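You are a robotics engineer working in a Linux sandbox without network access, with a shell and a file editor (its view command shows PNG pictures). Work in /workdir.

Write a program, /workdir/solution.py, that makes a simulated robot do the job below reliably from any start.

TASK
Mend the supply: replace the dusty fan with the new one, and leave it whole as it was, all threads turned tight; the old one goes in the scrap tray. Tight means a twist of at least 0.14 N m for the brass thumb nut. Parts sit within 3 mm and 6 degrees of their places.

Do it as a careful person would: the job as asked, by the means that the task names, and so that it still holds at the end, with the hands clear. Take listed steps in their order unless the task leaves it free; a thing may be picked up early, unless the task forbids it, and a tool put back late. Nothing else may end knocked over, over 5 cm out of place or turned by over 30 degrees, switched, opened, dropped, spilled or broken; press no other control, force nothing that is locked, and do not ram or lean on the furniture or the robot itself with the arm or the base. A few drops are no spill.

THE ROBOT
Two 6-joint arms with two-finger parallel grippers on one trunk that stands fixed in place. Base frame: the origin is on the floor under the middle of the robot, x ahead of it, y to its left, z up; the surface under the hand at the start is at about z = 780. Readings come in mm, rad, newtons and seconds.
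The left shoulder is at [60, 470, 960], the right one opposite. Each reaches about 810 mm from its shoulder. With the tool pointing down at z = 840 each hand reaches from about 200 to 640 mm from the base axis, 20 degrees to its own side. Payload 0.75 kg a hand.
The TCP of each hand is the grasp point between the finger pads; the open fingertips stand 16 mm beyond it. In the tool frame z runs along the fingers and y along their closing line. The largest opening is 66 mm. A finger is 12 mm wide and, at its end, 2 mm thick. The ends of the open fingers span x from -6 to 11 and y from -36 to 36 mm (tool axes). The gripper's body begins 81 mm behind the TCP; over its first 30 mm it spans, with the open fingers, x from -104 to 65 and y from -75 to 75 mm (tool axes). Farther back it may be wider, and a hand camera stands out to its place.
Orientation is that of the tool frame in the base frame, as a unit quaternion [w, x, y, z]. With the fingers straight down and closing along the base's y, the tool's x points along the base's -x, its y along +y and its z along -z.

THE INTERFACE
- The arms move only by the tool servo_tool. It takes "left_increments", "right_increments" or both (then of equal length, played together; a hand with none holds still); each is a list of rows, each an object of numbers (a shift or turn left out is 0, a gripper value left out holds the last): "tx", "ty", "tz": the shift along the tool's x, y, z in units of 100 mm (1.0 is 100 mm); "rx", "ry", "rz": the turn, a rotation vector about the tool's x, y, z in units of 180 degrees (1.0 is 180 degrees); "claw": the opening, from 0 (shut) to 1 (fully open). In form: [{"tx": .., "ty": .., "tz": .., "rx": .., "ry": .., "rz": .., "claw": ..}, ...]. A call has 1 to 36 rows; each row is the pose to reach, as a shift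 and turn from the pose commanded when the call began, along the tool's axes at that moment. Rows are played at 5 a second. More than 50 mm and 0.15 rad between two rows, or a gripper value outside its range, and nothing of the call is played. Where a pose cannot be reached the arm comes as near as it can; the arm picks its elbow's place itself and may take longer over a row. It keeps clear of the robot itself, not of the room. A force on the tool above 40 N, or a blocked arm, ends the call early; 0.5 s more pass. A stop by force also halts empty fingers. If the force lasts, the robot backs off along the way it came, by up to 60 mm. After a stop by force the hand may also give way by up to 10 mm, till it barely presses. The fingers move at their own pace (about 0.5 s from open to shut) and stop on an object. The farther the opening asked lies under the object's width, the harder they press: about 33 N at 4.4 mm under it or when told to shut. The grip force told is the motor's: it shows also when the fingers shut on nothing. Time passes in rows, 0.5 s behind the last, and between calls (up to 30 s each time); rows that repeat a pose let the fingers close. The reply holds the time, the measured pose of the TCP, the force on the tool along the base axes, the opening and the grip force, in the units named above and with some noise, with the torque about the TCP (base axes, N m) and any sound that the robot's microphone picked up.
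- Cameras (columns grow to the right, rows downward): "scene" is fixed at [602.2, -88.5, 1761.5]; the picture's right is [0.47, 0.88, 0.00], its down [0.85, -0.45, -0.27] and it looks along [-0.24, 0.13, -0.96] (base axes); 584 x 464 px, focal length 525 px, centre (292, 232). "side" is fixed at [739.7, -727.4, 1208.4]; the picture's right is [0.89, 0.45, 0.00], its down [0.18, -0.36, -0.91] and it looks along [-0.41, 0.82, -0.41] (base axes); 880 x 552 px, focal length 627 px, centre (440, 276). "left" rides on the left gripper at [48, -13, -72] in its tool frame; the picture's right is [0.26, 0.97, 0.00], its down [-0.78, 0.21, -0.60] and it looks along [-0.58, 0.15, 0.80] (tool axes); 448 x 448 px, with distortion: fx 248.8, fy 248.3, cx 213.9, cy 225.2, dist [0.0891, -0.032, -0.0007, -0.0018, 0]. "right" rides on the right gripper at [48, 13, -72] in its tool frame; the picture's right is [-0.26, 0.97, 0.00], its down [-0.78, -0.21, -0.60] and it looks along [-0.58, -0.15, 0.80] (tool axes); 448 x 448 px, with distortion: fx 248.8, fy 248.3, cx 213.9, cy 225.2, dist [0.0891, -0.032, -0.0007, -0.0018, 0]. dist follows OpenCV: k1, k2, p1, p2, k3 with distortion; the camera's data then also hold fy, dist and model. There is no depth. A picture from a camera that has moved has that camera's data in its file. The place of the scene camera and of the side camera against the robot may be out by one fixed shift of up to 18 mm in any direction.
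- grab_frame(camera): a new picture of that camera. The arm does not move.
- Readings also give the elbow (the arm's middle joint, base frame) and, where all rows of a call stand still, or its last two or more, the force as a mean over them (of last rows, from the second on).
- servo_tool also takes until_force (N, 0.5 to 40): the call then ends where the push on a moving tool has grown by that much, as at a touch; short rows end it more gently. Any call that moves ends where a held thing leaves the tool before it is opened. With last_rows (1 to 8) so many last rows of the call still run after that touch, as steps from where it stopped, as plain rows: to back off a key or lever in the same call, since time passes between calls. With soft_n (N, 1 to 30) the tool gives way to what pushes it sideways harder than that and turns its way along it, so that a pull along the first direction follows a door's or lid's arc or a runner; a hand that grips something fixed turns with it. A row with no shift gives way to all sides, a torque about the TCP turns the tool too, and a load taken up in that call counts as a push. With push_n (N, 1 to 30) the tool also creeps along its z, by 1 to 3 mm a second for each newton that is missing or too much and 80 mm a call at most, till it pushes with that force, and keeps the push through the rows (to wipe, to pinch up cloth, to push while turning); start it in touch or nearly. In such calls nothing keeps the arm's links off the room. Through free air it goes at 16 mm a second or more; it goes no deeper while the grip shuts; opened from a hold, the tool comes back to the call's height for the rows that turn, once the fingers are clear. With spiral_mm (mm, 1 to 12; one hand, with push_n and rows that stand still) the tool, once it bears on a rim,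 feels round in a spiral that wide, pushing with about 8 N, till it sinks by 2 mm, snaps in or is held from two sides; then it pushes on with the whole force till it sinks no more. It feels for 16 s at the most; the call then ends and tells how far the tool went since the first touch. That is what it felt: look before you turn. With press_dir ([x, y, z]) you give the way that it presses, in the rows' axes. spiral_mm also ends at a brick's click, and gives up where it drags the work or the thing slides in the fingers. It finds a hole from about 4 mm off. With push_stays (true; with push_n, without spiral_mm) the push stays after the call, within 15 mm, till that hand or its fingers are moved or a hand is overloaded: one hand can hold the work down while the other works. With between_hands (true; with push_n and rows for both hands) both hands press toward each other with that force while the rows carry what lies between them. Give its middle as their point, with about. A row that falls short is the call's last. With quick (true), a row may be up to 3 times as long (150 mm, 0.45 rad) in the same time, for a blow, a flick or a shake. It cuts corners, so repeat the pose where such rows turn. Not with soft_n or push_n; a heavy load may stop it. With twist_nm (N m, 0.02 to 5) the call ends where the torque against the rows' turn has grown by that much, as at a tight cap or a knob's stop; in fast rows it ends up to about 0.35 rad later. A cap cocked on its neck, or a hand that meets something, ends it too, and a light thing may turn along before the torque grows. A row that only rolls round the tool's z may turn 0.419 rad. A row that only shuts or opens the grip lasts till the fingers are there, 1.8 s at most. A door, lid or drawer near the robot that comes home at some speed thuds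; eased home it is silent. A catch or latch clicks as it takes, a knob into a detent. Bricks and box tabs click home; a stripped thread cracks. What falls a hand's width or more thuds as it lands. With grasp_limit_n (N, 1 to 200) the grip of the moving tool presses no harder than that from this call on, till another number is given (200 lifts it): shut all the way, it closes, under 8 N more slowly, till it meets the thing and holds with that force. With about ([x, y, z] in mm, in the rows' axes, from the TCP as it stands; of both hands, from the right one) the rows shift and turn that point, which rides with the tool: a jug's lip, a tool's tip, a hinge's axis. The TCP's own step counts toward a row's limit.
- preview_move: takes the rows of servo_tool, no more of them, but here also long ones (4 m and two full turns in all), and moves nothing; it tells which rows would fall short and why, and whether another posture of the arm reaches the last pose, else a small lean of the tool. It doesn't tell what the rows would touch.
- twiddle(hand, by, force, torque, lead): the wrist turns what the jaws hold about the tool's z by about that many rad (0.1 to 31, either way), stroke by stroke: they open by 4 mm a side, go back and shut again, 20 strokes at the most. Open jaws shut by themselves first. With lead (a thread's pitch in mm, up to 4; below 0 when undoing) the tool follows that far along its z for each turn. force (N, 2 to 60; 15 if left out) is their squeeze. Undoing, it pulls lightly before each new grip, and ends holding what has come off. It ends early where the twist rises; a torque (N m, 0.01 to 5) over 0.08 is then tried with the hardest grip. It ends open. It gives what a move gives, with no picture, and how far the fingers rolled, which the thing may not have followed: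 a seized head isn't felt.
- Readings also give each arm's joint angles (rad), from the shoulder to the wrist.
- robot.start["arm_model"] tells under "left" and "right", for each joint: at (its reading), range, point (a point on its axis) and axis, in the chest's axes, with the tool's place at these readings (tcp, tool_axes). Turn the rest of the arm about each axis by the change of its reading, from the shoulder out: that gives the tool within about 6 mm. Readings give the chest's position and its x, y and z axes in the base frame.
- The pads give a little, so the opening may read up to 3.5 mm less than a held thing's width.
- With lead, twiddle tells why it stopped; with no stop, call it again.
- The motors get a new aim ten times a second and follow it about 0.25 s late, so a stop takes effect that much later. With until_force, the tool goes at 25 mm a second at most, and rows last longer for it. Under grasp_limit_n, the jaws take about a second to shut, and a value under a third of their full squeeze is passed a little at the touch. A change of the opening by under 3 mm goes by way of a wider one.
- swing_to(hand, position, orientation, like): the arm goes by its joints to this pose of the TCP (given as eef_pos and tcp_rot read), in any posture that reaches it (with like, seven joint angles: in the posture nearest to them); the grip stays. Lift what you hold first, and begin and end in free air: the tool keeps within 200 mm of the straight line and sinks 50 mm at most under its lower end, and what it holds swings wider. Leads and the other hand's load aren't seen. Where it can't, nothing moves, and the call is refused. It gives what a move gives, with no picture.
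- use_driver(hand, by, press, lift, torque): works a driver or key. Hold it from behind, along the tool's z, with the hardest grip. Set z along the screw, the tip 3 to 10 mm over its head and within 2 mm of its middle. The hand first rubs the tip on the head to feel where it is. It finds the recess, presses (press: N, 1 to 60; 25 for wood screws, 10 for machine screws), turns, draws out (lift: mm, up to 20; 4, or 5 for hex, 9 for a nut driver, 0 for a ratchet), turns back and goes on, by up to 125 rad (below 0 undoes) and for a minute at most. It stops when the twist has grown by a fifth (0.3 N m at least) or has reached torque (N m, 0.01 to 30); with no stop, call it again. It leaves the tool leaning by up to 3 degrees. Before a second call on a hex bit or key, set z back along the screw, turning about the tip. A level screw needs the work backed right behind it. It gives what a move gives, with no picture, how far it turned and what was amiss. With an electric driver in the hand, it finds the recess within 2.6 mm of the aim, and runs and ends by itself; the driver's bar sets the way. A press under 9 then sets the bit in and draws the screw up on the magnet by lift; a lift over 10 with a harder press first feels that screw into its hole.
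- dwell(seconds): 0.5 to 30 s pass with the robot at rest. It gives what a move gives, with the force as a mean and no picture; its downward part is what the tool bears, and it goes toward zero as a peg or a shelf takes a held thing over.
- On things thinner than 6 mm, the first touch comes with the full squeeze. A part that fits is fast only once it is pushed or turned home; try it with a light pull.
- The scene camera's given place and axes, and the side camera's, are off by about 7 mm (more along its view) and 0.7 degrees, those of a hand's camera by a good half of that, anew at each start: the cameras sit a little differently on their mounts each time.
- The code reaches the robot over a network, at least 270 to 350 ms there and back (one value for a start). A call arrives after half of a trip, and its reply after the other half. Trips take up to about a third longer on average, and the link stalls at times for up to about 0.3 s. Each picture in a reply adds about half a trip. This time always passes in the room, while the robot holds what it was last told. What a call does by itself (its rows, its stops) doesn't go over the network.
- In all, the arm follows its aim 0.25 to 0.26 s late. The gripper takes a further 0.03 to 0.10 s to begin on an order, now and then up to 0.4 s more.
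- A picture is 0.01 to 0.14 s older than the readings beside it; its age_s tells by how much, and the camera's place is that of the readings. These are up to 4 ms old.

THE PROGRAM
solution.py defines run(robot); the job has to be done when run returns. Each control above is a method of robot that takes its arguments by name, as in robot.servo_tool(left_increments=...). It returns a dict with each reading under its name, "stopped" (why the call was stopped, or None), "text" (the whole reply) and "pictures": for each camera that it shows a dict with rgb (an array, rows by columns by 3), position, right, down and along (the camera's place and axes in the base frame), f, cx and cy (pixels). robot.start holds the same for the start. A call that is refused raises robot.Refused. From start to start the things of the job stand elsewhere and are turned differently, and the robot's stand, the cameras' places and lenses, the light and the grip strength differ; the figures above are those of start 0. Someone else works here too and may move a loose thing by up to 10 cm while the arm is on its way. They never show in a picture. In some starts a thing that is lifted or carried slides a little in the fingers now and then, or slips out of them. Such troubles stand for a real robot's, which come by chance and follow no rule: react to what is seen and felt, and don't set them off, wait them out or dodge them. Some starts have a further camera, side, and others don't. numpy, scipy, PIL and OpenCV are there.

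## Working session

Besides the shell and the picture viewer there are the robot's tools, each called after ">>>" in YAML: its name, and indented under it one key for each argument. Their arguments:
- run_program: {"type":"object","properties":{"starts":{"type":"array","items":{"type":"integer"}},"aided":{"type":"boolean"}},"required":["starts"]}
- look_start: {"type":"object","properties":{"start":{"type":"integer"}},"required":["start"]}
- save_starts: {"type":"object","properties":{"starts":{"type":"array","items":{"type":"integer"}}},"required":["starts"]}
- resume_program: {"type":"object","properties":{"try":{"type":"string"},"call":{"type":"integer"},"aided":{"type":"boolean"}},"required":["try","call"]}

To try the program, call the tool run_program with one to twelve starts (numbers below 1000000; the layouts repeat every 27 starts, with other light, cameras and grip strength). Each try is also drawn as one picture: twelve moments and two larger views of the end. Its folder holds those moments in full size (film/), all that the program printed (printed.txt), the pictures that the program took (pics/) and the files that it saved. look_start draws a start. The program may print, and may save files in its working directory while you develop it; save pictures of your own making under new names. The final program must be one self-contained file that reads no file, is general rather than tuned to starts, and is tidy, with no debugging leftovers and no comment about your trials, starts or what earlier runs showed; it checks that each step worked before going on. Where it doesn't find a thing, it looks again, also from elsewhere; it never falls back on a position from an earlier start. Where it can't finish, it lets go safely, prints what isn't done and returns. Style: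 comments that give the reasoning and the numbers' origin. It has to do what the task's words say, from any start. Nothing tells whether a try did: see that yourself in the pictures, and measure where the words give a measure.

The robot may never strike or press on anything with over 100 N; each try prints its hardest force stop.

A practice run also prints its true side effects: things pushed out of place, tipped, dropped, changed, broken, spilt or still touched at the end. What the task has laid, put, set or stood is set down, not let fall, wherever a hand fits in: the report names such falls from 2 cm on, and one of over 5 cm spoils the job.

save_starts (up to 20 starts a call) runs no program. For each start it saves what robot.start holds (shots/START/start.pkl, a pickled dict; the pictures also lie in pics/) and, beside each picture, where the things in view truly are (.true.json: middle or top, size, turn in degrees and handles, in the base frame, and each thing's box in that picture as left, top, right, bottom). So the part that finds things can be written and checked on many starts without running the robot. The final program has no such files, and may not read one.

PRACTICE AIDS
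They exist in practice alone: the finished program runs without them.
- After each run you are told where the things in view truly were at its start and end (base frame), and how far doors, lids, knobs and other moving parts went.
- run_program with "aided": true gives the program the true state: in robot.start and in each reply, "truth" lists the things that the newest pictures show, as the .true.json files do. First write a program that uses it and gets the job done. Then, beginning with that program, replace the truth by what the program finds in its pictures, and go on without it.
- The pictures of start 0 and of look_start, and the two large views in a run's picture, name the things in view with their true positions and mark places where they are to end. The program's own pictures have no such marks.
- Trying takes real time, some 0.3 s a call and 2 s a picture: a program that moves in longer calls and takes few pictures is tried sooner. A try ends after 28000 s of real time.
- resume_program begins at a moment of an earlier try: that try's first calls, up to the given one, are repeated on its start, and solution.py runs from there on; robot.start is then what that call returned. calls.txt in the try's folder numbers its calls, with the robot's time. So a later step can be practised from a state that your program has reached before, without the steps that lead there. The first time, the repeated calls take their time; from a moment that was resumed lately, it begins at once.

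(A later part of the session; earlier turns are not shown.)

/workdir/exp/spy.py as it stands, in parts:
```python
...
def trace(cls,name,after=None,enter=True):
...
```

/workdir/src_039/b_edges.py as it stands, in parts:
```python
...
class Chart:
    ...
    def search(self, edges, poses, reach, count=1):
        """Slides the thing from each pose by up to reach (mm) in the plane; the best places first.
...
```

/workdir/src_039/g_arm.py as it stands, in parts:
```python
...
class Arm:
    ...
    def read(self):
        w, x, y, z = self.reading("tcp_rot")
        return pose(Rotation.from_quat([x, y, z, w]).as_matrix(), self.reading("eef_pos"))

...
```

```bash
cd /workdir && cat > t117.py <<'EOF'
import glob,re,numpy as np
out=[];G=[]
for f in sorted(glob.glob('runs/0[123][0-9]_*/trace.txt')):
    if int(f[5:8]) in (15,16,17,18,20,21,22,26,31,32,33,35): continue
    T=open(f).read().split('\n'); z=None; name=None; g=None
    for l in T:
        w=l.split()[2:]
        if not w: continue
        if w[0] in('take_off','fetch'): name=' '.join(w[1:3])
        if w[0]=='take_off_nut': name='thumb nut'
        if w[0]=='gripped':
            m=re.search(r'\[([^\]]*)\]',l)
            if m: z=g=np.array(m.group(1).split(),float); first=True; G.append((name,g[2]))
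        if w[0]=='held' and z is not None and float(w[1])>0.65:
            v=np.array(re.search(r'\[([^\]]*)\]',l).group(1).split(),float)
            if np.abs(v-z).max()>(2.5 if first else 1.6): out.append((name,f[5:17],'slide',z,(v-z).round(1)))
            z=v; first=False
        if w[0]=='!!' and 'left the tool' in l and z is not None: out.append((name,f[5:17],'OUT',z,''))
for o in sorted(out,key=lambda o:(o[0],o[2])): print(*o)
import collections
print(collections.Counter(n for n,_ in G))
EOF
python3 t117.py | cut -c1-110
```

```text
dusty fan 013_start70/ slide [ 0.9 -0.1 18.1] [0.2 0.1 3.1]
dusty fan 013_start71/ slide [ 0.9  0.1 18.8] [ 0.6 -0.1  3.3]
dusty fan 014_start80/ slide [-0.5  0.  20.3] [0.9 0.  3.9]
dusty fan 014_start86/ slide [-0.1  0.1 19.5] [ 0.5 -0.1  1.9]
dusty fan 028_start140 slide [ 0.8  0.  18.4] [ 0.3 -0.   2.5]
dusty fan 034_start174 slide [ 0.8 -0.  21.4] [ 0.8 -0.1  6.6]
dusty fan 034_start178 slide [ 1.2 -0.  21. ] [ 1.6  0.  11.4]
dusty fan 034_start187 slide [ 2.3  0.  20.3] [ 2.  -0.5  9.9]
dusty fan 034_start187 slide [ 4.3 -0.5 30.2] [-2.7  0.   3. ]
dusty fan 034_start219 slide [ 0.7  0.  20.3] [1.6 0.1 4.4]
dusty fan 037_start199 slide [ 1.6 -0.  20.4] [0.5 0.  4.9]
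dusty fan 037_start199 slide [ 2.1 -0.  25.3] [0.6 0.  3.3]
dusty fan 037_start205 slide [ 1.5 -0.  19.5] [0.5 0.  7.1]
dusty fan 037_start208 slide [ 1.5 -0.1 19. ] [0.8 0.1 6.1]
dusty fan 037_start209 slide [-4.1 -0.  19.8] [-4.1  0.   6.5]
dusty fan 038_start211 slide [-0.3  0.  19.5] [ 0.7 -0.1  3.6]
dusty fan 038_start214 slide [-0.2 -0.  19. ] [0.6 0.  2.8]
dusty fan 038_start216 slide [ 1.2  0.1 19.5] [ 0.2 -0.1  2.2]
dusty fan 038_start218 slide [ 0.9  0.2 20.9] [ 0.3 -0.1  5.4]
dusty fan 038_start221 slide [ 1.   0.1 19.2] [0.8 0.  6.4]
dusty fan 039_start224 slide [ 3.  -0.1 20.7] [0.1 0.1 6.7]
dusty fan 039_start230 slide [ 1.9 -0.1 20.6] [0.5 0.1 3.6]
guard 014_start86/ OUT [ 1.1 -0.1 18.3] 
guard 019_start108 OUT [ 1.2  0.  17.3] 
guard 028_start140 OUT [ 2.2 -0.  18.3] 
guard 028_start140 OUT [ 1.4  0.  18.3] 
guard 034_start175 OUT [ 2.2 -0.  16.6] 
guard 034_start178 OUT [ 0.7 -0.  17.6] 
guard 034_start182 OUT [ 1.7 -0.1 16.6] 
guard 038_start216 OUT [ 0.4  0.  16.2] 
guard 039_start233 OUT [ 0.8  0.  16.6] 
guard 039_start234 OUT [ 0.7 -0.1 17.2] 
guard 013_start70/ slide [ 0.6  0.  17.5] [0.  0.1 2.8]
guard 036_start189 slide [-0.2  0.  17.3] [0.2 0.  2.9]
guard 037_start208 slide [ 0.4 -0.  17.2] [ 0.2 -0.1  3.9]
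guard 038_start214 slide [ 0.3  0.  17.2] [0.  0.1 4.3]
new fan 012_start6/t slide [ 1.4  0.  20.5] [ 0.4 -0.   3.4]
new fan 013_start56/ slide [ 2.2  0.  21.5] [0.5 0.1 6.5]
new fan 014_start79/ slide [ 0.4  0.  21.2] [0.9 0.1 4.4]
new fan 019_start108 slide [-0.5 -0.  20. ] [0.3 0.2 2.7]
new fan 034_start178 slide [-3.6 -0.  17.3] [-1.   0.1  3.1]
new fan 034_start187 slide [ 1.6 -0.  19.5] [0.6 0.1 5.2]
new fan 034_start191 slide [-0.3 -0.  20.6] [0.7 0.1 3.1]
new fan 036_start185 slide [ 1.5 -0.  17.8] [0.1 0.  2.8]
new fan 036_start185 slide [ 1.6 -0.  20.6] [0.5 0.  3.9]
new fan 037_start199 slide [-3.6 -0.  19.2] [-2.6 -0.1  6. ]
new fan 037_start200 slide [ 7.4 -0.  17.5] [2.5 0.  2.8]
new fan 037_start202 slide [-0.3 -0.  20.8] [0.6 0.1 3.4]
new fan 037_start202 slide [ 2.6  0.  20.1] [ 1.4 -0.   5.2]
new fan 037_start203 slide [ 1.2 -0.  20.9] [0.6 0.1 4.9]
new fan 037_start209 slide [ 2.6 -0.  20.6] [1.  0.  3.6]
new fan 038_start218 slide [ 2.4 -0.  21.1] [0.1 0.1 4. ]
new fan 038_start221 slide [ 5.3 -0.  17.3] [1.8 0.  3.6]
new fan 039_start232 slide [ 1.6 -0.  19.4] [0.2 0.  3.2]
thumb nut 013_start69/ OUT [-0.2 -0.  20.6] 
thumb nut 034_start196 OUT [ 0.   0.  22.1] 
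thumb nut 039_start230 OUT [ 2.3  0.  18.4] 
thumb nut 013_start56/ slide [ 2.  -0.2 17.9] [ 0.9 -0.2 -1.8]
thumb nut 013_start63/ slide [ 2.1 -0.1 17.6] [ 0.9 -0.1 -2.1]
thumb nut 013_start66/ slide [ 0.1  0.2 19.4] [-1.3  0.2  2.1]
thumb nut 019_start110 slide [ 1.2 -0.  16.4] [-1.3  0.2  2.2]
thumb nut 034_start174 slide [ 0.8 -0.2 20.5] [ 0.9 -0.1 -1.7]
thumb nut 034_start191 slide [ 1.   0.  18.2] [0.8 0.  6. ]
thumb nut 034_start219 slide [ 1.9 -0.1 16.6] [ 1.3 -0.2 -2.3]
thumb nut 036_start194 slide [-0.1 -0.2 18.2] [-2.3 -0.1  1.6]
thumb nut 037_start205 slide [ 1.7  0.1 17. ] [-1.1  0.   1.7]
thumb nut 038_start214 slide [ 0.4  0.  19.7] [ 0.3 -0.   1.7]
thumb nut 038_start216 slide [ 0.2 -0.1 20.3] [0.6 0.2 2.3]
Counter({'thumb nut': 424, 'guard': 229, 'new fan': 227, 'dusty fan': 185})
```

```bash
cd /workdir && wc -l src/*.py && cat src/j_job.py
```

```text
   102 src/a_head.py
   265 src/b_edges.py
   154 src/c_models.py
   113 src/d_parts.py
   108 src/e_lid.py
    93 src/f_scene.py
    65 src/g_0kin.py
   380 src/g_arm.py
   198 src/h_bench.py
   286 src/i_hands.py
   545 src/j_job.py
     4 src/z_run.py
  2313 total

# ---------------------------------------------------------------------------------------------
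# The job
# ---------------------------------------------------------------------------------------------

STROKE = 2.8            # a stroke rolls the wrist from minus to plus this, of its 3.05 rad
PITCH = 0.7             # of the M4 studs
NUT_GRIP = 20.0         # the TCP over a nut's underside; the fingertips then clear the guard by 5 mm
LIGHT_GRIP = 17.0       # this opening asked on a nut presses with some 15 N, and lets it centre itself
TIGHT = 0.22            # N m: the 0.14 that is asked, and 0.08 for the wrist's friction in the reading
ATTEMPTS = 7            # for each step


class Job(Hands):
    def __init__(self, robot):
        super().__init__(robot)
        self.worker = None      # the arm that works at the supply
        self.tight = set()      # the studs whose nuts have been tightened
        self.stroke = STROKE

    # --- getting ready

    def survey(self):
        """Clears the scene camera's view, finds the things in it, and then the supply from close by."""
        for arm in self.arms:
            arm.calibrate(View(self.robot.start["pictures"][arm.side]))
            self.rise(arm)
            arm.swing(arm.chain.inverse(self.rest_pose(arm), arm.chain.facing(self.rest_pose(arm))))
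        bench, supply = self.bench, self.supply
        bench.bare = bare_table(self.scene())
        for thing, name, finder in ((supply, "supply", supply_in_scene), (bench.tray, TRAY.name, tray_in_scene),
                                    (bench.new_fan, NEW_FAN.name, new_fan_in_scene)):
            thing.place = next(self.sightings(finder), None)
            if thing.place is None:
                raise Unseen(name)
        sighted = supply.place
        self.choose_worker()
        self.visit_supply(self.worker, FULL_GAP)
        self.choose_worker()
        # The scene camera is out by 40 mm at most, and by the same for all things.
        if norm((supply.place - sighted)[:2, 3]) < 45:
            bench.offset[:2] = (supply.place - sighted)[:2, 3]
        for part in bench.loose():
            part.place = shift(*bench.offset) @ part.place
        supply.home = supply.place

    def choose_worker(self):
        self.worker = max(self.arms, key=lambda arm: min(self.slack_at(arm, stud) for stud in (0, 1)))

    def slack_at(self, arm, stud):
        """The arm's slack with its hand upright over a stud, as high as it has to lift a nut there."""
        return arm.chain.slack(arm.as_read(self.supply.at(STUDS[stud], 58)))

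    def studs(self):
        """The stud that is farther from the worker, and the nearer one."""
        return sorted((0, 1), key=lambda stud: self.slack_at(self.worker, stud))

    def slide(self, goal):
        """Slides the supply to a place.  The jaws take the fan and the guard across the supply's width,
        so that it can neither tip over its long side nor swivel.  They may lean a little for reach."""
        arm = self.worker
        self.visit_supply(arm, FULL_GAP)

        def cost(G):
            ends = [place @ shift(*SEAT) @ G for place in (self.supply.place, goal)]
            short = LEAST_SLACK + 4 - min(arm.chain.slack(arm.as_read(T)) for T in ends)
            return 2 * max(short, 0) + tilt_of(G @ DOWN) + 100 * (max(abs(roll_at(arm, T)) for T in ends) > STROKE)
        grasps = [shift(0, 0, FAN_HEIGHT - 4) @ grasp(GUARD, yaw, lean) for yaw in (0, np.pi) for lean in (0, 6, -6)]
        G = min(grasps, key=cost)
        self.travel(arm, backed_off(self.seat(0) @ G, 55))
        self.see_supply(arm, 20)
        self.close_in(arm, GUARD, lambda: self.seat(0) @ G, lambda: self.see_supply(arm))
        arm.set_gap(0)
        # Aiming 2 mm high keeps the arm's weight off the supply.  The drag holds the soft arm back by
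        # up to 20 mm, so a second move aims beyond the goal by what the first fell short.
        grip, beyond = inv(self.supply.place) @ arm.tool, np.zeros(2)
        for _ in range(2):
            arm.move(shift(*beyond, 2) @ goal @ grip, step=3, free=False)
            beyond = np.clip((goal @ grip - arm.tool)[:2, 3], -20, 20)
        arm.relax()
        arm.tap(4)
        reached = arm.tool @ inv(grip)
        self.supply.place = flat(*reached[:2, 3], goal[2, 3], yaw_of(reached))
        arm.let_go(FULL_GAP)
        arm.raise_by(40, step=8)
        self.see_supply(arm, 20)

    def draw_near(self):
        """Brings the supply so near that the hand can stand upright over both nuts, with 8 mm to
        spare for the drift that the work brings."""
        for _ in range(3):
            far = self.studs()[0]
            short = LEAST_SLACK + 6 - self.slack_at(self.worker, far)
            if short > 0:
                way = (self.worker.chain.shoulder - apply(self.supply.place, STUDS[far])) * [1, 1, 0]
                self.slide(shift(*unit(way) * (short + 8)) @ self.supply.place)

    def out_of_place(self):
        """The supply may end 50 mm and 30 degrees from where it stood; half of that is kept in hand."""
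        d = difference(self.supply.place, self.supply.home)
        return norm(d[:2]) > 25 or np.degrees(abs(d[5])) > 15

    def push_back(self):
        """Slides the supply back to within 12 mm of where it stood, which is easier to reach."""
        way = (self.supply.place - self.supply.home)[:3, 3]
        self.slide(shift(*unit(way) * min(norm(way), 12)) @ self.supply.home)
        if self.out_of_place():
            raise Trouble("the supply does not go back to its place")

    # --- nuts

    @property
    def stroke_rise(self):
        return PITCH * self.stroke / np.pi

    def over_stud(self, stud, z):
        """The tool upright over a stud, turned as it is now."""
        return self.worker.in_line(self.supply.at(STUDS[stud], z)) @ DOWN

    def grip_height(self, stud):
        return min(self.supply.nuts[stud], NUT_FREE) + NUT_GRIP

    def centre_on_nut(self, stud):
        """Jaws that shut off the nut's axis push the supply aside by as much, and wobble it as they turn."""
        arm = self.worker
        self.align(arm, lambda: self.see_supply(arm), lambda: self.over_stud(stud, self.grip_height(stud)), 1.3, 2.0)

    def round_nut(self, stud, roll):
        """Brings the open jaws down round a nut on its stud, with the wrist at this roll."""
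        arm = self.worker
        self.travel(arm, self.over_stud(stud, 90))
        arm.roll_to(roll, arm.resting, NUT.opening)
        self.see_supply(arm, 20)
        arm.move(self.over_stud(stud, self.grip_height(stud) + 24), step=10)
        self.see_supply(arm)
        arm.move(self.over_stud(stud, self.grip_height(stud) + 2), step=7)
        self.centre_on_nut(stud)

    def new_grip(self, stud, roll):
        """Opens the jaws round a nut and turns them back for the next stroke."""
        arm = self.worker
        if (inv(self.supply.place) @ arm.tool)[2, 3] - TIP < NUT_SEATED + 2.5:      # the tips would sweep the guard
            arm.let_go(NUT.opening)
            arm.tap(-4)
        arm.roll_to(roll, arm.resting, NUT.opening)
        self.centre_on_nut(stud)

    def nut_height(self, stud):
        """How high a nut stands over the lid by a new picture, to 1.2 mm; None if it is not on this stud."""
        arm = self.worker
        view = self.see_supply(arm)
        guess = self.supply.place @ shift(*STUDS[stud][:2], min(self.supply.nuts.get(stud, NUT_FREE), NUT_FREE))
        T = self.fit_part(arm, view, Part(NUT), guess, 4)
        seen = None if T is None else (inv(self.supply.place) @ arm.camera @ T)[:3, 3] - STUDS[stud]
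        return seen[2] if T is not None and norm(seen[:2]) < 2.5 else None

    def take_off_nut(self, stud):
        """The thread holds for 4 mm, or seven strokes.  From then on each stroke ends with a light pull."""
        arm, nuts = self.worker, self.supply.nuts
        self.draw_near()
        self.round_nut(stud, self.stroke)
        for _ in range(12):
            # Only breaking the nut loose and lifting it need the hard grip.
            seated, free = nuts[stud] == NUT_SEATED, nuts[stud] + self.stroke_rise > NUT_FREE + 0.2
            arm.roll_to(-self.stroke, arm.resting, 0 if seated or free else LIGHT_GRIP)
            nuts[stud] += self.stroke_rise
            if free and self.nut_comes_off(stud):
                return self.lay_aside(arm, arm)
            self.new_grip(stud, self.stroke)
        raise Trouble("a nut does not come off")

    def comes_away(self):
        """Tries the held nut with a pull of 9 mm.  It is free if it gains 3.5 mm on the lid, over twice
        the picture's error; else the supply has come along, and is set down again."""
        arm = self.worker
        start, height = arm.read, self.held_on_lid()[2, 3]
        arm.raise_by(9, step=2.5, free=False)
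        if self.held_on_lid()[2, 3] > height + 3.5:
            return True
        arm.tap(arm.read[2, 3] - start[2, 3])
        return False

    def nut_comes_off(self, stud):
        """Ends holding the nut, or with the jaws open round it."""
        arm = self.worker
        self.see_supply(arm)
        arm.grip(self.bench.nuts[stud], self.supply.place @ shift(*STUDS[stud][:2], NUT_FREE))
        height = self.supply.nuts.pop(stud)
        if self.comes_away():
            return True
        self.supply.nuts[stud] = height
        arm.let_go(NUT.opening)
        return False

    def nut_has_caught(self, stud):
        """A held nut's height shows to 1.5 mm, and one that rests on the stud's tip is 4 mm higher."""
        x, y, z = self.held_on_lid()[:3, 3] - STUDS[stud]
        return (z < NUT_FREE + 1.3 and np.hypot(x, y) < 2.5) or not self.comes_away()

    def start_nut(self, stud):
        """Sets the held nut on a stud and gives it its first stroke."""
        arm = self.worker
        for _ in range(3):
            self.travel(arm, self.over_stud(stud, 90))
            arm.roll_to(-self.stroke, arm.resting, None)
            self.thread_on(STUDS[stud], lambda z: arm.in_line(self.supply.at(STUDS[stud], z)))
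            arm.roll_to(self.stroke, arm.bearing(0.002), None)
            if self.nut_has_caught(stud):
                return
        raise Trouble("a nut does not catch on its thread")

    def put_on_nut(self, stud):
        """Starts a nut on its stud, sees that it stays there, and runs it down till it is a stroke or
        less from the guard."""
        arm, nut, nuts = self.worker, self.bench.nuts[stud], self.supply.nuts
        self.draw_near()
        self.make_ready(nut, STUDS[stud], 0, QUARTERS)
        self.visit_supply(arm)
        self.start_nut(stud)
        arm.held, nuts[stud] = None, NUT_FREE - self.stroke_rise
        self.new_grip(stud, -self.stroke)
        if self.nut_height(stud) is None:
            del nuts[stud]
            return self.recover(arm, nut, self.supply.at(STUDS[stud], NUT_FREE))
        while nuts[stud] > NUT_SEATED + self.stroke_rise + 0.1:
            # With this lead the shoulder creeps down about as fast as the nut does.
            arm.roll_to(self.stroke, arm.bearing(-0.011), LIGHT_GRIP)
            nuts[stud] -= self.stroke_rise
            self.new_grip(stud, -self.stroke)

    def tighten(self, stud):
        """Turns a nut till it meets the guard, backs off, and comes up to the torque slowly.

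        The wrist's friction alone can pass for 0.06 N m, so the guard is felt for with 0.12.  That
        the twist rises at the same place twice shows that it is the nut's.  It grows by 0.29 N m for
        each rad, so backing off by 0.9 rad takes it all out, and the stop's delay adds little in
        steps of 0.05 rad.  A picture then has to show the nut down on the guard."""
        arm = self.worker
        self.draw_near()
        self.round_nut(stud, -self.stroke)
        for _ in range(10):
            if arm.twist(self.stroke - arm.roll, 0.17, 0.12):
                self.new_grip(stud, 0.0)
                arm.roll_to(-0.9, arm.resting, 0)
                if arm.twist(1.75, 0.05, TIGHT) and arm.roll > -0.25:
                    break
            self.new_grip(stud, -self.stroke)
        else:
            raise Trouble("a nut does not get tight")
        arm.let_go(NUT.opening)
        height = self.nut_height(stud)
        if height is not None and height > NUT_SEATED + 2.2:
            self.supply.nuts[stud] = min(height, NUT_FREE) - 1
            self.take_off_nut(stud)
            raise Trouble("a nut binds before it meets the guard")
        self.supply.nuts[stud] = NUT_SEATED
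        self.tight.add(stud)

    # --- fans and guard

    def held_on_lid(self):
        """Looks, and gives the held part's pose in the lid's frame."""
        arm = self.worker
        if not any(self.see_held(arm, self.see_supply(arm)) for _ in range(2)):
            raise Trouble(f"the {arm.held.kind.name} has shifted in the jaws")
        return inv(self.supply.place) @ arm.tool @ arm.hold

    def seat(self, z):
        return self.supply.place @ shift(SEAT[0], SEAT[1], z)

    def along_studs(self, end):
        """Moves the held part to a height over the lid, with a look every 15 mm or less, so that
        the studs stay in line with its holes.  Gives the height that it has then."""
        arm = self.worker
        height = (arm.tool @ arm.hold - self.seat(0))[2, 3]
        for z in np.linspace(height, end, int(abs(end - height) / 15) + 2)[1:]:
            arm.move(self.seat(z) @ inv(arm.hold), step=3, free=False)
            height = self.held_on_lid()[2, 3]
        return height

    def lower_on(self):
        """Lowers the held part down the studs, the last 4 mm by touch; gives how far it stays over its seat."""
        floor = self.supply.height
        self.worker.touch_down(self.along_studs(floor + 4) - floor + 3)
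        return self.held_on_lid()[2, 3] - floor

    def leave_on(self):
        """Lets go of the part on the studs, and draws the fingers up clear of it."""
        self.supply.parts.append(self.worker.held.kind)
        self.worker.let_go(FULL_GAP)
        self.worker.raise_by(28, step=8)

    def lift_off(self):
        """Lifts the held part clear of the studs.  If the supply comes along, it is put back."""
        name = self.worker.held.kind.name
        if self.along_studs(STUD_HEIGHT + 8) < STUD_HEIGHT + 1:
            self.lower_on()
            self.leave_on()
            raise Trouble(f"the {name} sticks on the studs")

    def take_off(self, part):
        """Lifts the topmost part off the studs.  On the way it notes how the old fan's label reads."""
        arm, floor = self.worker, self.supply.height - part.kind.height
        self.visit_supply(arm, FULL_GAP)
        G = min((grasp(part.kind, yaw) for yaw in ACROSS), key=lambda G: abs(roll_at(arm, self.seat(floor) @ G)))
        self.close_in(arm, part.kind, lambda: self.seat(floor) @ G, lambda: self.see_supply(arm))
        arm.grip(part, self.seat(floor))
        self.supply.parts.pop()
        view = arm.picture()
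        self.see_held(arm, view)
        if part.kind is OLD_FAN and self.label is None:
            self.label = label_print(view, arm.mount @ arm.hold)
        self.lift_off()

    def take_off_guard(self):
        self.take_off(self.bench.guard)
        self.lay_aside(self.worker, self.worker, ACROSS)

    def scrap_old_fan(self):
        """Into the tray, by way of the table and with the other hand if need be."""
        bench, fan = self.bench, self.bench.old_fan
        arm = self.worker
        if OLD_FAN in self.supply.parts:
            self.take_off(fan)
        for _ in range(5):
            taker = max(self.arms, key=lambda a: a.chain.slack(bench.tray.place @ DOWN))
            if fan.place is not None:
                def plan(arms):
                    return bench.into_tray(bench.takes(fan, fan.place, arms, 40)) or bench.towards(fan, arms, taker)
                arm = self.fetch(fan, plan).arm
            if self.lay_in_tray(arm):
                return
            self.lay_aside(arm, taker)
        raise Trouble("the old fan cannot be brought to the tray")

    def lay_in_tray(self, arm):
        """Lays the held fan in the tray; gives False if this grasp does not reach there.  The tray is
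        looked at twice before, and again afterwards, so that to_do can tell if the fan lies in it.
        Between the tray's walls the jaws open by no more than 4.5 mm a side."""
        for look in (True, True, False):
            route = self.bench.into_tray([Route(arm, inv(arm.hold), None, 0)])
            if route is None:
                return False
            hover = shift(0, 0, 95) @ route.goal @ route.grasp
            if look:
                self.find(arm, self.bench.tray, hover)
        self.set_down(arm, route.goal, 59)
        self.find(arm, self.bench.tray, hover)
        return True

    def make_ready(self, part, point, most_lean, quarters):
        """Gets a part into the worker's hand, upright; out of its reach, by way of the table."""
        bench = self.bench

        def plan(arms):
            direct = bench.takes(part, part.place, set(arms) & {self.worker}, most_lean, quarters)
            return bench.onto_supply(part, direct, point) or bench.towards(part, arms, self.worker, quarters)
        for _ in range(5):
            route = self.fetch(part, plan)
            if route.goal[2, 3] > TABLE_Z + LID_HEIGHT:
                return
            self.lay_aside(route.arm, self.worker, quarters)
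        raise Trouble(f"the {part.kind.name} cannot be brought to the supply")

    def thread_on(self, point, place):
        """Gets the studs' tips into the held part; place(z) is its pose in line with them.

        The tips are round and find the holes from about 1 mm off, so the part is aligned to half of
        that, 3 mm over them, and tapped down.  It is on if the picture shows it clearly under the
        tips and not beside them.  After two misses the aim goes round a ring of 1 mm."""
        arm = self.worker
        holes = np.zeros((1, 3)) if arm.held.kind.round else STUDS - SEAT
        self.travel(arm, place(STUD_HEIGHT + 22) @ inv(arm.hold))
        self.held_on_lid()
        arm.move(place(STUD_HEIGHT + 6) @ inv(arm.hold), step=7)
        for offset in [(0, 0, 0)] * 2 + [(np.cos(a), np.sin(a), 0) for a in np.radians([0, 120, 240, 60, 180, 300])]:
            def goal():
                # The shoulder, which does the lowering, also draws the tool in a little.
                slope = arm.chain.forward(arm.joints)[1][:3, 1]
                over = max((arm.tool @ arm.hold - place(STUD_HEIGHT))[2, 3], 0)
                return shift(*(offset + over * slope / slope[2] * [1, 1, 0])) @ place(STUD_HEIGHT + 3)
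            self.align(arm, self.held_on_lid, goal, 0.55, 1.6, 1.0, tries=14)
            for _ in range(2):
                arm.tap(max((arm.tool @ arm.hold - place(NUT_FREE))[2, 3], 4.5))
                miss = apply(self.held_on_lid(), holes) - holes - point
                if miss[:, 2].max() < STUD_HEIGHT - 2:
                    break
            if miss[:, 2].max() < STUD_HEIGHT - 1.3 and np.linalg.norm(miss[:, :2], axis=1).max() < 1.8:
                return
            arm.tap(miss[:, 2].min() - STUD_HEIGHT - 4)
        raise Trouble(f"the {arm.held.kind.name} does not go on the studs")

    def mount(self, part):
        """Puts the new fan or the guard on the studs, and sees that it sits."""
        arm, floor = self.worker, self.supply.height
        self.make_ready(part, SEAT, 8, ACROSS)
        self.travel(arm, self.seat(75) @ inv(arm.hold))
        self.see_held(arm, self.see_supply(arm, 45))
        self.thread_on(SEAT, self.seat)
        if self.lower_on() > 3:
            self.lift_off()
            raise Trouble(f"the {part.kind.name} jams on the studs")
        self.leave_on()
        if not self.sits(part, floor, self.see_supply(arm)) and not self.sits(part, floor, self.visit_supply(arm)):
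            self.take_off(part)
            raise Trouble(f"the {part.kind.name} does not sit in its place")

    def sits(self, part, floor, view):
        """Does the worker's picture show the part on the studs, at this height?  The bounds are the
        holes' play and twice the picture's error."""
        T = self.fit_part(self.worker, view, part, self.seat(floor), 8)
        miss = None if T is None else small(inv(self.seat(floor)) @ self.worker.camera @ T)
        return T is not None and norm(miss[:2]) < 2 and abs(miss[2]) < 3 and np.degrees(norm(miss[3:])) < 5

    # --- the order of the steps, and what to do when one fails

    def to_do(self):
        """What is left to do, in its order: for each step its name, its method and what that takes.
        Both nuts are run down before either is tightened, so that the guard lies flat."""
        if self.supply.home is None:
            return [("find the supply and mend it", self.survey)]
        bench, parts, nuts = self.bench, self.supply.parts, self.supply.nuts
        far, near = self.studs()
        old = OLD_FAN in parts
        steps = [(part.propped, f"pick up the fallen {part.kind.name}", self.pick_up, part) for part in bench.loose()]
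        steps += [(old and far in nuts, "take off the far nut", self.take_off_nut, far),
                  (old and near in nuts, "take off the near nut", self.take_off_nut, near),
                  (old and GUARD in parts, "take off the guard", self.take_off_guard),
                  (not bench.in_tray(bench.old_fan), "scrap the old fan", self.scrap_old_fan),
                  (NEW_FAN not in parts, "mount the new fan", self.mount, bench.new_fan),
                  (old or GUARD not in parts, "mount the guard", self.mount, bench.guard),
                  (old or near not in nuts, "put on the near nut", self.put_on_nut, near),
                  (old or far not in nuts, "put on the far nut", self.put_on_nut, far),
                  (far not in self.tight, "tighten the far nut", self.tighten, far),
                  (near not in self.tight, "tighten the near nut", self.tighten, near),
                  (self.out_of_place(), "put the supply back in its place", self.push_back)]
        return [step[1:] for step in steps if step[0]]

    def clear_hands(self):
        """After a failed step: both hands end empty and up, and every part's place is known."""
        for arm in self.arms:
            try:
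                if arm.held:
                    self.put_away(arm)
            except Slipped:
                part, last = arm.held, arm.tool @ arm.hold
                arm.let_go(FULL_GAP)
                self.recover(arm, part, last)
            if arm.gap < NUT.opening - 3:
                arm.let_go(NUT.opening)
            self.rise(arm)

    def put_away(self, arm):
        """Lays the held part on the table; a nut that is on a stud stays there."""
        arm.set_gap(0)
        if arm.held.kind.round:
            stud = self.bench.nuts.index(arm.held)
            seen = (inv(self.supply.place) @ arm.tool @ arm.hold)[:3, 3]
            if norm(seen - STUDS[stud] - (0, 0, NUT_FREE)) < 4 and self.nut_has_caught(stud):
                self.supply.nuts[stud] = NUT_FREE
                return arm.let_go(NUT.opening)
        arm.raise_by(max(TRAVEL - arm.tool[2, 3], 0), step=5, free=False)
        self.lay_aside(arm, self.worker)

    def recover(self, arm, part, last):
        """Finds where a part has come to lie that was lost at this pose: back in its place if that
        was over the studs, or on the table, or else somewhere on the supply."""
        part.place, part.tumbled = flat(*last[:2, 3], TABLE_Z, yaw_of(last)), not part.kind.round
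        if norm((last - self.seat(0))[:2, 3]) < 45 and self.back_on_studs(part):
            part.place, part.tumbled = None, False
            return
        try:
            self.find(arm, part, flat(*last[:2, 3], TRAVEL + 10, yaw_of(arm.in_line(last))) @ DOWN)
        except Unseen:
            self.find_on_supply(part)

    def back_on_studs(self, part):
        """Looks whether a lost part sits in its place on the supply, and notes it if so."""
        view, supply = self.visit_supply(self.worker, FULL_GAP), self.supply
        if part.kind.round:
            stud = self.bench.nuts.index(part)
            if self.nut_height(stud) is not None:
                supply.nuts[stud] = NUT_FREE
            return stud in supply.nuts
        if self.sits(Part(part.kind), supply.height, view):
            supply.parts.append(part.kind)
        return part.kind in supply.parts

    def find_on_supply(self, part):
        """Looks from four sides for a part that rests on the topmost one, on the studs or on the lid."""
        arm, last = self.worker, part.place
        perches = self.seat(self.supply.height), self.seat(STUD_HEIGHT), self.supply.place @ shift(-25, 0, 0)
        for yaw in QUARTERS:
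            self.travel(arm, self.supply.at((12, 0), 110, yaw), FULL_GAP)
            for perch in perches:
                part.place = perch
                with contextlib.suppress(Unseen):
                    return self.see_part(arm, part, (65,))
        part.place = last
        raise Unseen(part.kind.name)

    def pick_up(self, part):
        """Takes a fallen part off whatever it rests on, and lays it on the table."""
        # That may stand in a finger's way: a nut can be taken in any turn, the others off their middle.
        ways = (ALL_ROUND, (0,)) if part.kind.round else (QUARTERS, (0, 8, -8, 14, -14))

        def plan(arms):
            return min(self.bench.takes(part, part.place, arms, 40, *ways), key=lambda route: route.cost, default=None)
        self.lay_aside(self.fetch(part, plan).arm, self.worker)

    def leave(self, arm):
        """Parks an arm.  A part for which no place was found is set down on whatever is under it."""
        if arm.held:
            with contextlib.suppress(Slipped):
                arm.touch_down(arm.tool[2, 3] - TABLE_Z)
            arm.let_go(arm.held.kind.opening)
        self.park(arm)

    def mend(self):
        """Works through the steps till none is left or one has failed too often, and parks the arms."""
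        failures, failed = collections.Counter(), False
        while (failed or self.to_do()) and max(failures.values(), default=0) < ATTEMPTS:
            name = "clear the hands"
            try:
                if failed:
                    self.clear_hands()
                    if self.supply.home is not None:
                        self.visit_supply(self.worker, FULL_GAP)
                    failed = False
                if self.to_do():
                    name, step, *arguments = self.to_do()[0]
                    # A step that has failed takes shorter strokes, and so its looks from other sides.
                    self.stroke = STROKE - 0.4 * (failures[name] % 3)
                    step(*arguments)
            except Trouble as trouble:
                print(f"Trouble at '{name}': {trouble}.")
                failures[name] += 1
                failed = True
        for step, *arguments in [(self.clear_hands,)] + [(self.leave, arm) for arm in self.arms]:
            try:
                step(*arguments)
            except Trouble as trouble:
                print(f"Trouble at the end: {trouble}.")
        left = [step[0] for step in self.to_do()]
        print("Not done: " + ", ".join(left) + "." if left else "The supply is mended.")
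```

```bash
cd /workdir && cat src/i_hands.py
```

```text
# ---------------------------------------------------------------------------------------------
# Finding things, taking them and setting them down
# ---------------------------------------------------------------------------------------------

TRAVEL = TABLE_Z + 140      # a carried part then passes 25 mm over the nuts
LEANING = 130.0             # the reach that a hand of 200 mm gains by leaning 40 degrees


def backed_off(T, distance):
    return T @ shift(0, 0, -distance)


class Hands:
    """Both arms at the bench.  One works at a time, while the other rests before its shoulder."""

    def __init__(self, robot):
        self.robot, latest = robot, dict(robot.start)
        self.arms = [Arm(robot, side, latest) for side in ("left", "right")]
        self.bench = Bench()
        self.supply = self.bench.supply
        self.label = None       # the old fan's print, as it lay on the supply

    # --- moving about

    @staticmethod
    def rest_pose(arm):
        return flat(320, 0.95 * arm.chain.shoulder[1], 1010, 0) @ DOWN

    @staticmethod
    def rise(arm):
        """Up to the height for travel.  After a stop, a swing on the spot makes the leads good again."""
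        if arm.tool[2, 3] < TRAVEL - 8:
            arm.raise_by(TRAVEL - arm.tool[2, 3], step=15)
        if arm.lead_before_stop is not None:
            arm.swing(arm.joints)

    def park(self, arm):
        if norm(difference(self.rest_pose(arm), arm.tool)[:2]) > 40:
            self.rise(arm)
            arm.move(self.rest_pose(arm))

    def travel(self, arm, goal, gap=None):
        """Up, across and down to a pose, with the other arm out of the way."""
        self.park(self.arms[arm is self.arms[0]])
        self.rise(arm)
        arm.move(shift(0, 0, max(TRAVEL - goal[2, 3], 0)) @ goal, gap)
        if goal[2, 3] < TRAVEL - 3:
            arm.move(goal, step=18)

    @staticmethod
    def align(arm, look, goal, side, height, turn=3.0, tries=10):
        """Looks and corrects till the tool, or the part in it, is at goal() within these mm and
        degrees.  The bounds widen with each try, up to twice as much.

        A fine correction tilts the tool, so a miss of over 7 mm or a tilt that has built up takes a
        full move.  Joints that break free overshoot, so a correction aims 15 % short."""
        for attempt in range(tries + 1):
            look()
            carried = arm.hold if arm.held else np.eye(4)
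            target = arm.leaned(goal() @ inv(carried))
            d = difference(target @ carried, arm.tool @ carried)
            miss = max(norm(d[:2]) / side, abs(d[2]) / height, np.degrees(abs(d[5])) / turn)
            if norm(d[:3]) > 7 or np.degrees(norm(d[3:5])) > 2.5 + 0.5 * attempt:
                arm.move(target, step=8)
            elif miss < 1 + (attempt / tries) ** 2:
                return
            else:
                arm.correct(0.85 * d, 0.7 * height)
        raise Trouble(f"the {arm.side} hand does not settle in its place")

    # --- looking

    def scene(self):
        for arm in self.arms:
            self.park(arm)
        return View(self.robot.grab_frame(camera="scene")["pictures"]["scene"])

    def sightings(self, finder):
        """Where a finder sees its thing: from the scene camera, and then from the hands held high."""
        place = finder(self.scene())
        if place is not None:
            yield shift(*self.bench.offset) @ place
        for part_way, arm in itertools.product((0.35, 0.05, 0.65), self.arms):
            self.travel(arm, flat(230, part_way * arm.chain.shoulder[1], 1060, 0) @ DOWN)
            place = finder(arm.picture())
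            if place is not None:
                yield place

    def see_supply(self, arm, doubt=8):
        """Takes the supply's place from a new picture, and gives that picture.  It is light and
        stands loose, so any touch may have moved it.  A fit to anything else scores 0.55 at most."""
        for _ in range(2):
            view = arm.picture()
            fit = self.supply.fit(view, inv(arm.camera) @ self.supply.place, arm.in_front(), doubt)
            if fit.score >= 0.65:
                seat = fit.T @ shift(*SEAT)
                arm.level_by(seat)
                arm.gauge_by(seat, TABLE_Z + LID_HEIGHT)
                self.supply.place = arm.sees(seat, TABLE_Z + LID_HEIGHT) @ shift(*-SEAT)
                return view
        raise Unseen("supply")

    def visit_supply(self, arm, gap=None):
        """Looks at the supply from either side, from where the whole lid is in the picture; failing
        that, wherever else it is sighted."""
        last = self.supply.place
        for place in itertools.chain([last], self.sightings(supply_in_scene)):
            self.supply.place = place
            poses = [self.supply.at((12, 0), 92, yaw) for yaw in ACROSS]
            for T in sorted((T for T in poses if arm.chain.slack(T) > -LEANING), key=lambda T: abs(roll_at(arm, T))):
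                self.travel(arm, T, gap)
                with contextlib.suppress(Unseen):
                    return self.see_supply(arm, 45)
            self.supply.place = last
        raise Unseen("supply")

    def fit_part(self, arm, view, part, place, doubt, turn=15):
        """A part within doubt (mm) and turn (degrees) of this place, in the camera's frame; or None.
        Unless it has tumbled, it has to lie level at that height, as far as the readings' errors tell:
        they may be out by 9 degrees, and by 14 mm and a further tenth of the way across from the camera."""
        sigma = (30, 30, 4, 2, 2, 0.01) if part.kind.round else (30, 30, 6, 2, 2, 10)
        # No thing lies within the outline of another: a fan's hub looks much like a nut.
        others = [(other.place, other.kind.half[0] + 4) for other in self.bench.loose([part, self.bench.tray])]
        if part in self.bench.nuts:
            others += [(self.supply.at(STUDS[stud], NUT_SEATED), NUT_RADIUS + 4) for stud in self.supply.nuts]
        # Blur, or dust of the wood's colour, can cost guard and fans a third of their score; on a wrong
        # thing they reach 0.5 at most.  A nut and the tray have few edges, and need more.
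        best, least = None, 0.72 if part.kind in (NUT, TRAY) else 0.6
        # From some sides a nut glints white, so only a wide search insists on its colour.
        may_glint = part.kind.round and doubt < 50
        hidden = view.mask(arm.in_front() + self.supply.solids_over(part.kind.top_at(place), arm.camera))
        search = view, inv(arm.camera) @ place, hidden, doubt
        for fit in part.kind.tumbled_fits(*search) if part.tumbled else part.kind.fits(*search, sigma, turn):
            seen = arm.camera @ fit.T
            lies = (abs(seen[2, 3] - place[2, 3]) < 14 + 0.1 * norm((seen - arm.camera)[:2, 3]) and tilt_of(seen) < 9
                    and (part.kind is TRAY or all(norm((seen - T)[:3, 3]) > far for T, far in others)))
            if (fit.score >= least and (lies or part.tumbled)
                    and (may_glint or part.kind.has_its_colour(view, fit.T, hidden))):
                best, least = fit.T, fit.score
                if least >= 0.8:
                    break
        return best @ self.right_way_round(view, best) if best is not None and part.kind is NEW_FAN else best

    def right_way_round(self, view, T):
        """The quarter turn that makes the new fan's label read as the old one's did.  The seat has
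        contacts on one side, so the fan has to go on that way round.  The right turn leads the others
        by 0.25 or more in a clear picture; a blurred one leaves the turn as it was."""
        turns = [flat(0, 0, 0, yaw) for yaw in QUARTERS]
        marks = [likeness(label_print(view, T @ turn), self.label) for turn in turns]
        second, best = np.sort(marks)[-2:]
        return turns[np.argmax(marks)] if best > second + 0.15 else np.eye(4)

    def see_part(self, arm, part, doubts=(8, 30)):
        """Takes a lying part's place from a new picture.  One that was moved far may have any turn."""
        view = arm.picture()
        for doubt in doubts:
            turn = 15 if doubt < 60 else 180 / max(part.kind.symmetry, 1)
            T = self.fit_part(arm, view, part, part.place, doubt, turn)
            if T is not None and part.tumbled:
                part.place = arm.camera @ T
                return view
            if T is not None:
                # A nut is too small to show its tilt, and it shows its distance only from close by.
                if not part.kind.round:
                    arm.level_by(T)
                if not part.kind.round or norm(T[:3, 3]) < 140:
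                    arm.gauge_by(T, part.place[2, 3])
                part.place = arm.sees(T, part.place[2, 3])
                return view
        raise Unseen(part.kind.name)

    def find(self, arm, part, hover):
        """Looks for a part from a pose over its last place.  It may have been moved by 100 mm, or
        have rolled; so failing that, from the scene camera and from two rings round that place."""
        if arm.chain.slack(hover) > -LEANING:
            self.travel(arm, hover, None if arm.held else FULL_GAP)
            with contextlib.suppress(Unseen):
                return self.see_part(arm, part, (45, 125))
        last, finder = part.place, {NEW_FAN: new_fan_in_scene, TRAY: tray_in_scene}.get(part.kind)
        sighted = self.sightings(finder) if finder else iter(())
        around = [(0, 0)] + [(far, bearing) for far in (70, 150) for bearing in QUARTERS]
        guesses = itertools.chain(((place, 0) for place in itertools.islice(sighted, 1)),
                                  ((shift(*rot((0, 0, b))[:, 0] * far) @ last, b) for far, b in around),
                                  ((place, 0) for place in sighted))
        for place, bearing in guesses:
            above = flat(*place[:2, 3], TRAVEL + 25, bearing) @ DOWN
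            looker = arm if arm.held else max(self.arms, key=lambda a: a.chain.slack(above) + 60 * (a is arm))
            if looker.chain.slack(above) > -LEANING:
                self.travel(looker, above, None if looker.held else FULL_GAP)
                part.place = place
                with contextlib.suppress(Unseen):
                    return self.see_part(looker, part, (100,))
                part.place = last
        raise Unseen(part.kind.name)

    @staticmethod
    def see_held(arm, view):
        """Measures how the part sits in the jaws; gives whether it shows.  The pads leave it free
        to slide along them and to pivot about their closing line."""
        kind = HELD_NUT if arm.held.kind.round else arm.held.kind
        sigma = (3, 0.5, 1.5, 0.7, 3, 0.01) if kind.round else (3, 3, 3, 3, 3, 2)
        hidden, best = view.mask(arm.fingers()), None
        for pivot, z, x in itertools.product(np.radians([0, 10, -10]), (0, 4, -4), (0, 4, -4, 8, -8)):
            slid = shift(x, 0, z) @ shift(*PADS) @ pose(rot((0, pivot, 0))) @ shift(*-PADS)
            guess = arm.mount @ slid @ arm.hold
            fit = kind.refined(view, guess, hidden, sigma, guess)
            # Another pose has to fit clearly better to be believed.
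            best = fit if best is None or fit.score > best.score + 0.05 else best
            if best.score >= 0.8:
                break
        if best.score >= 0.65:
            arm.hold = inv(arm.mount) @ best.T
        return best.score >= 0.65

    # --- carrying

    def fetch(self, part, plan):
        """Takes a lying part by the route that plan(arms) gives once the part has been seen.

        It is seen from 115 mm, where the picture takes in any likely error, and then from 65 mm.
        Each look may change the best route.  If that is to the other arm, it stays with that one:
        the arms see a place some mm apart, and would else send each other to and fro."""
        arms = self.arms
        route = plan(arms)
        for _ in range(3):
            arm = route.arm if route else max(arms, key=lambda a: a.chain.slack(part.place @ DOWN))
            upright = flat(*part.place[:3, 3], yaw_of(part.place)) @ grasp(part.kind, 0)
            self.find(arm, part, backed_off(part.place @ route.grasp if route else upright, 115))
            route = plan(arms)
            if route and route.arm is arm:
                self.travel(arm, backed_off(part.place @ route.grasp, 65), FULL_GAP)
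                self.see_part(arm, part, (20, 125))
                route = plan(arms)
            if route and route.arm is arm:
                break
            route = route or plan(self.arms)
            arms = [route.arm] if route else self.arms
        else:
            raise Trouble(f"no hand can get at the {part.kind.name}")
        G = route.grasp
        if norm(difference(backed_off(part.place @ G, 65), arm.tool) / [20, 20, 20, 0.3, 0.3, 0.3]) > 1:
            self.travel(arm, backed_off(part.place @ G, 65))
            self.see_part(arm, part)
        self.close_in(arm, part.kind, lambda: part.place @ G, lambda: self.see_part(arm, part))
        arm.grip(part, part.place)
        arm.raise_by(45, step=8)
        part.place, part.tumbled = None, False
        return route

    def close_in(self, arm, kind, goal, look):
        """Lowers the open jaws round a part till the tool is at goal().  They are lined up while the
        fingertips are still over the part's top.  A free move ends 7 mm short at the most; if this
        one is shorter, a finger stands on the part, and going on would tip it over."""
        for _ in range(3):
            arm.move(backed_off(goal(), 28), kind.opening, step=12)
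            self.align(arm, look, lambda: backed_off(goal(), 28), 2.2, 3.5)
            arm.move(backed_off(goal(), 4), step=7)
            if (inv(goal()) @ arm.tool)[2, 3] > -4 - 9:
                return self.align(arm, look, goal, 1.2 if kind.round else 1.8, 1.5)
        raise Trouble(f"the {arm.side} hand does not get round the {kind.name}")

    def set_down(self, arm, goal, gap):
        """Lowers the held part on to a level place till it is borne, lets go, and sees that it lies there."""
        part = arm.held
        self.travel(arm, shift(0, 0, 45) @ goal @ inv(arm.hold))
        self.see_held(arm, arm.picture())
        arm.move(shift(0, 0, 7) @ goal @ inv(arm.hold), step=6, free=False)
        # The readings' error in height differs by up to 4 mm from place to place.
        borne_at = arm.touch_down((arm.tool @ arm.hold - goal)[2, 3] + 10) - 10
        if abs(borne_at) > 8:
            self.bench.keep_off(goal)
            raise Trouble(f"the {part.kind.name} is not borne at the height of its place")
        lying = arm.tool @ arm.hold
        part.place = flat(*lying[:2, 3], goal[2, 3], yaw_of(lying))
        arm.let_go(gap)
        arm.raise_by(40, step=10)
        self.see_part(arm, part)

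    def lay_aside(self, arm, taker, quarters=QUARTERS):
        """Lays the held part on the table for the arm called taker, which will take it in one of these turns."""
        part = arm.held
        route = self.bench.onto_table(part, arm.tool @ arm.hold, [Route(arm, inv(arm.hold), None, 0)], taker, quarters)
        if route is None:
            raise Trouble(f"there is no free place for the {part.kind.name}")
        self.set_down(arm, route.goal, part.kind.opening)
```

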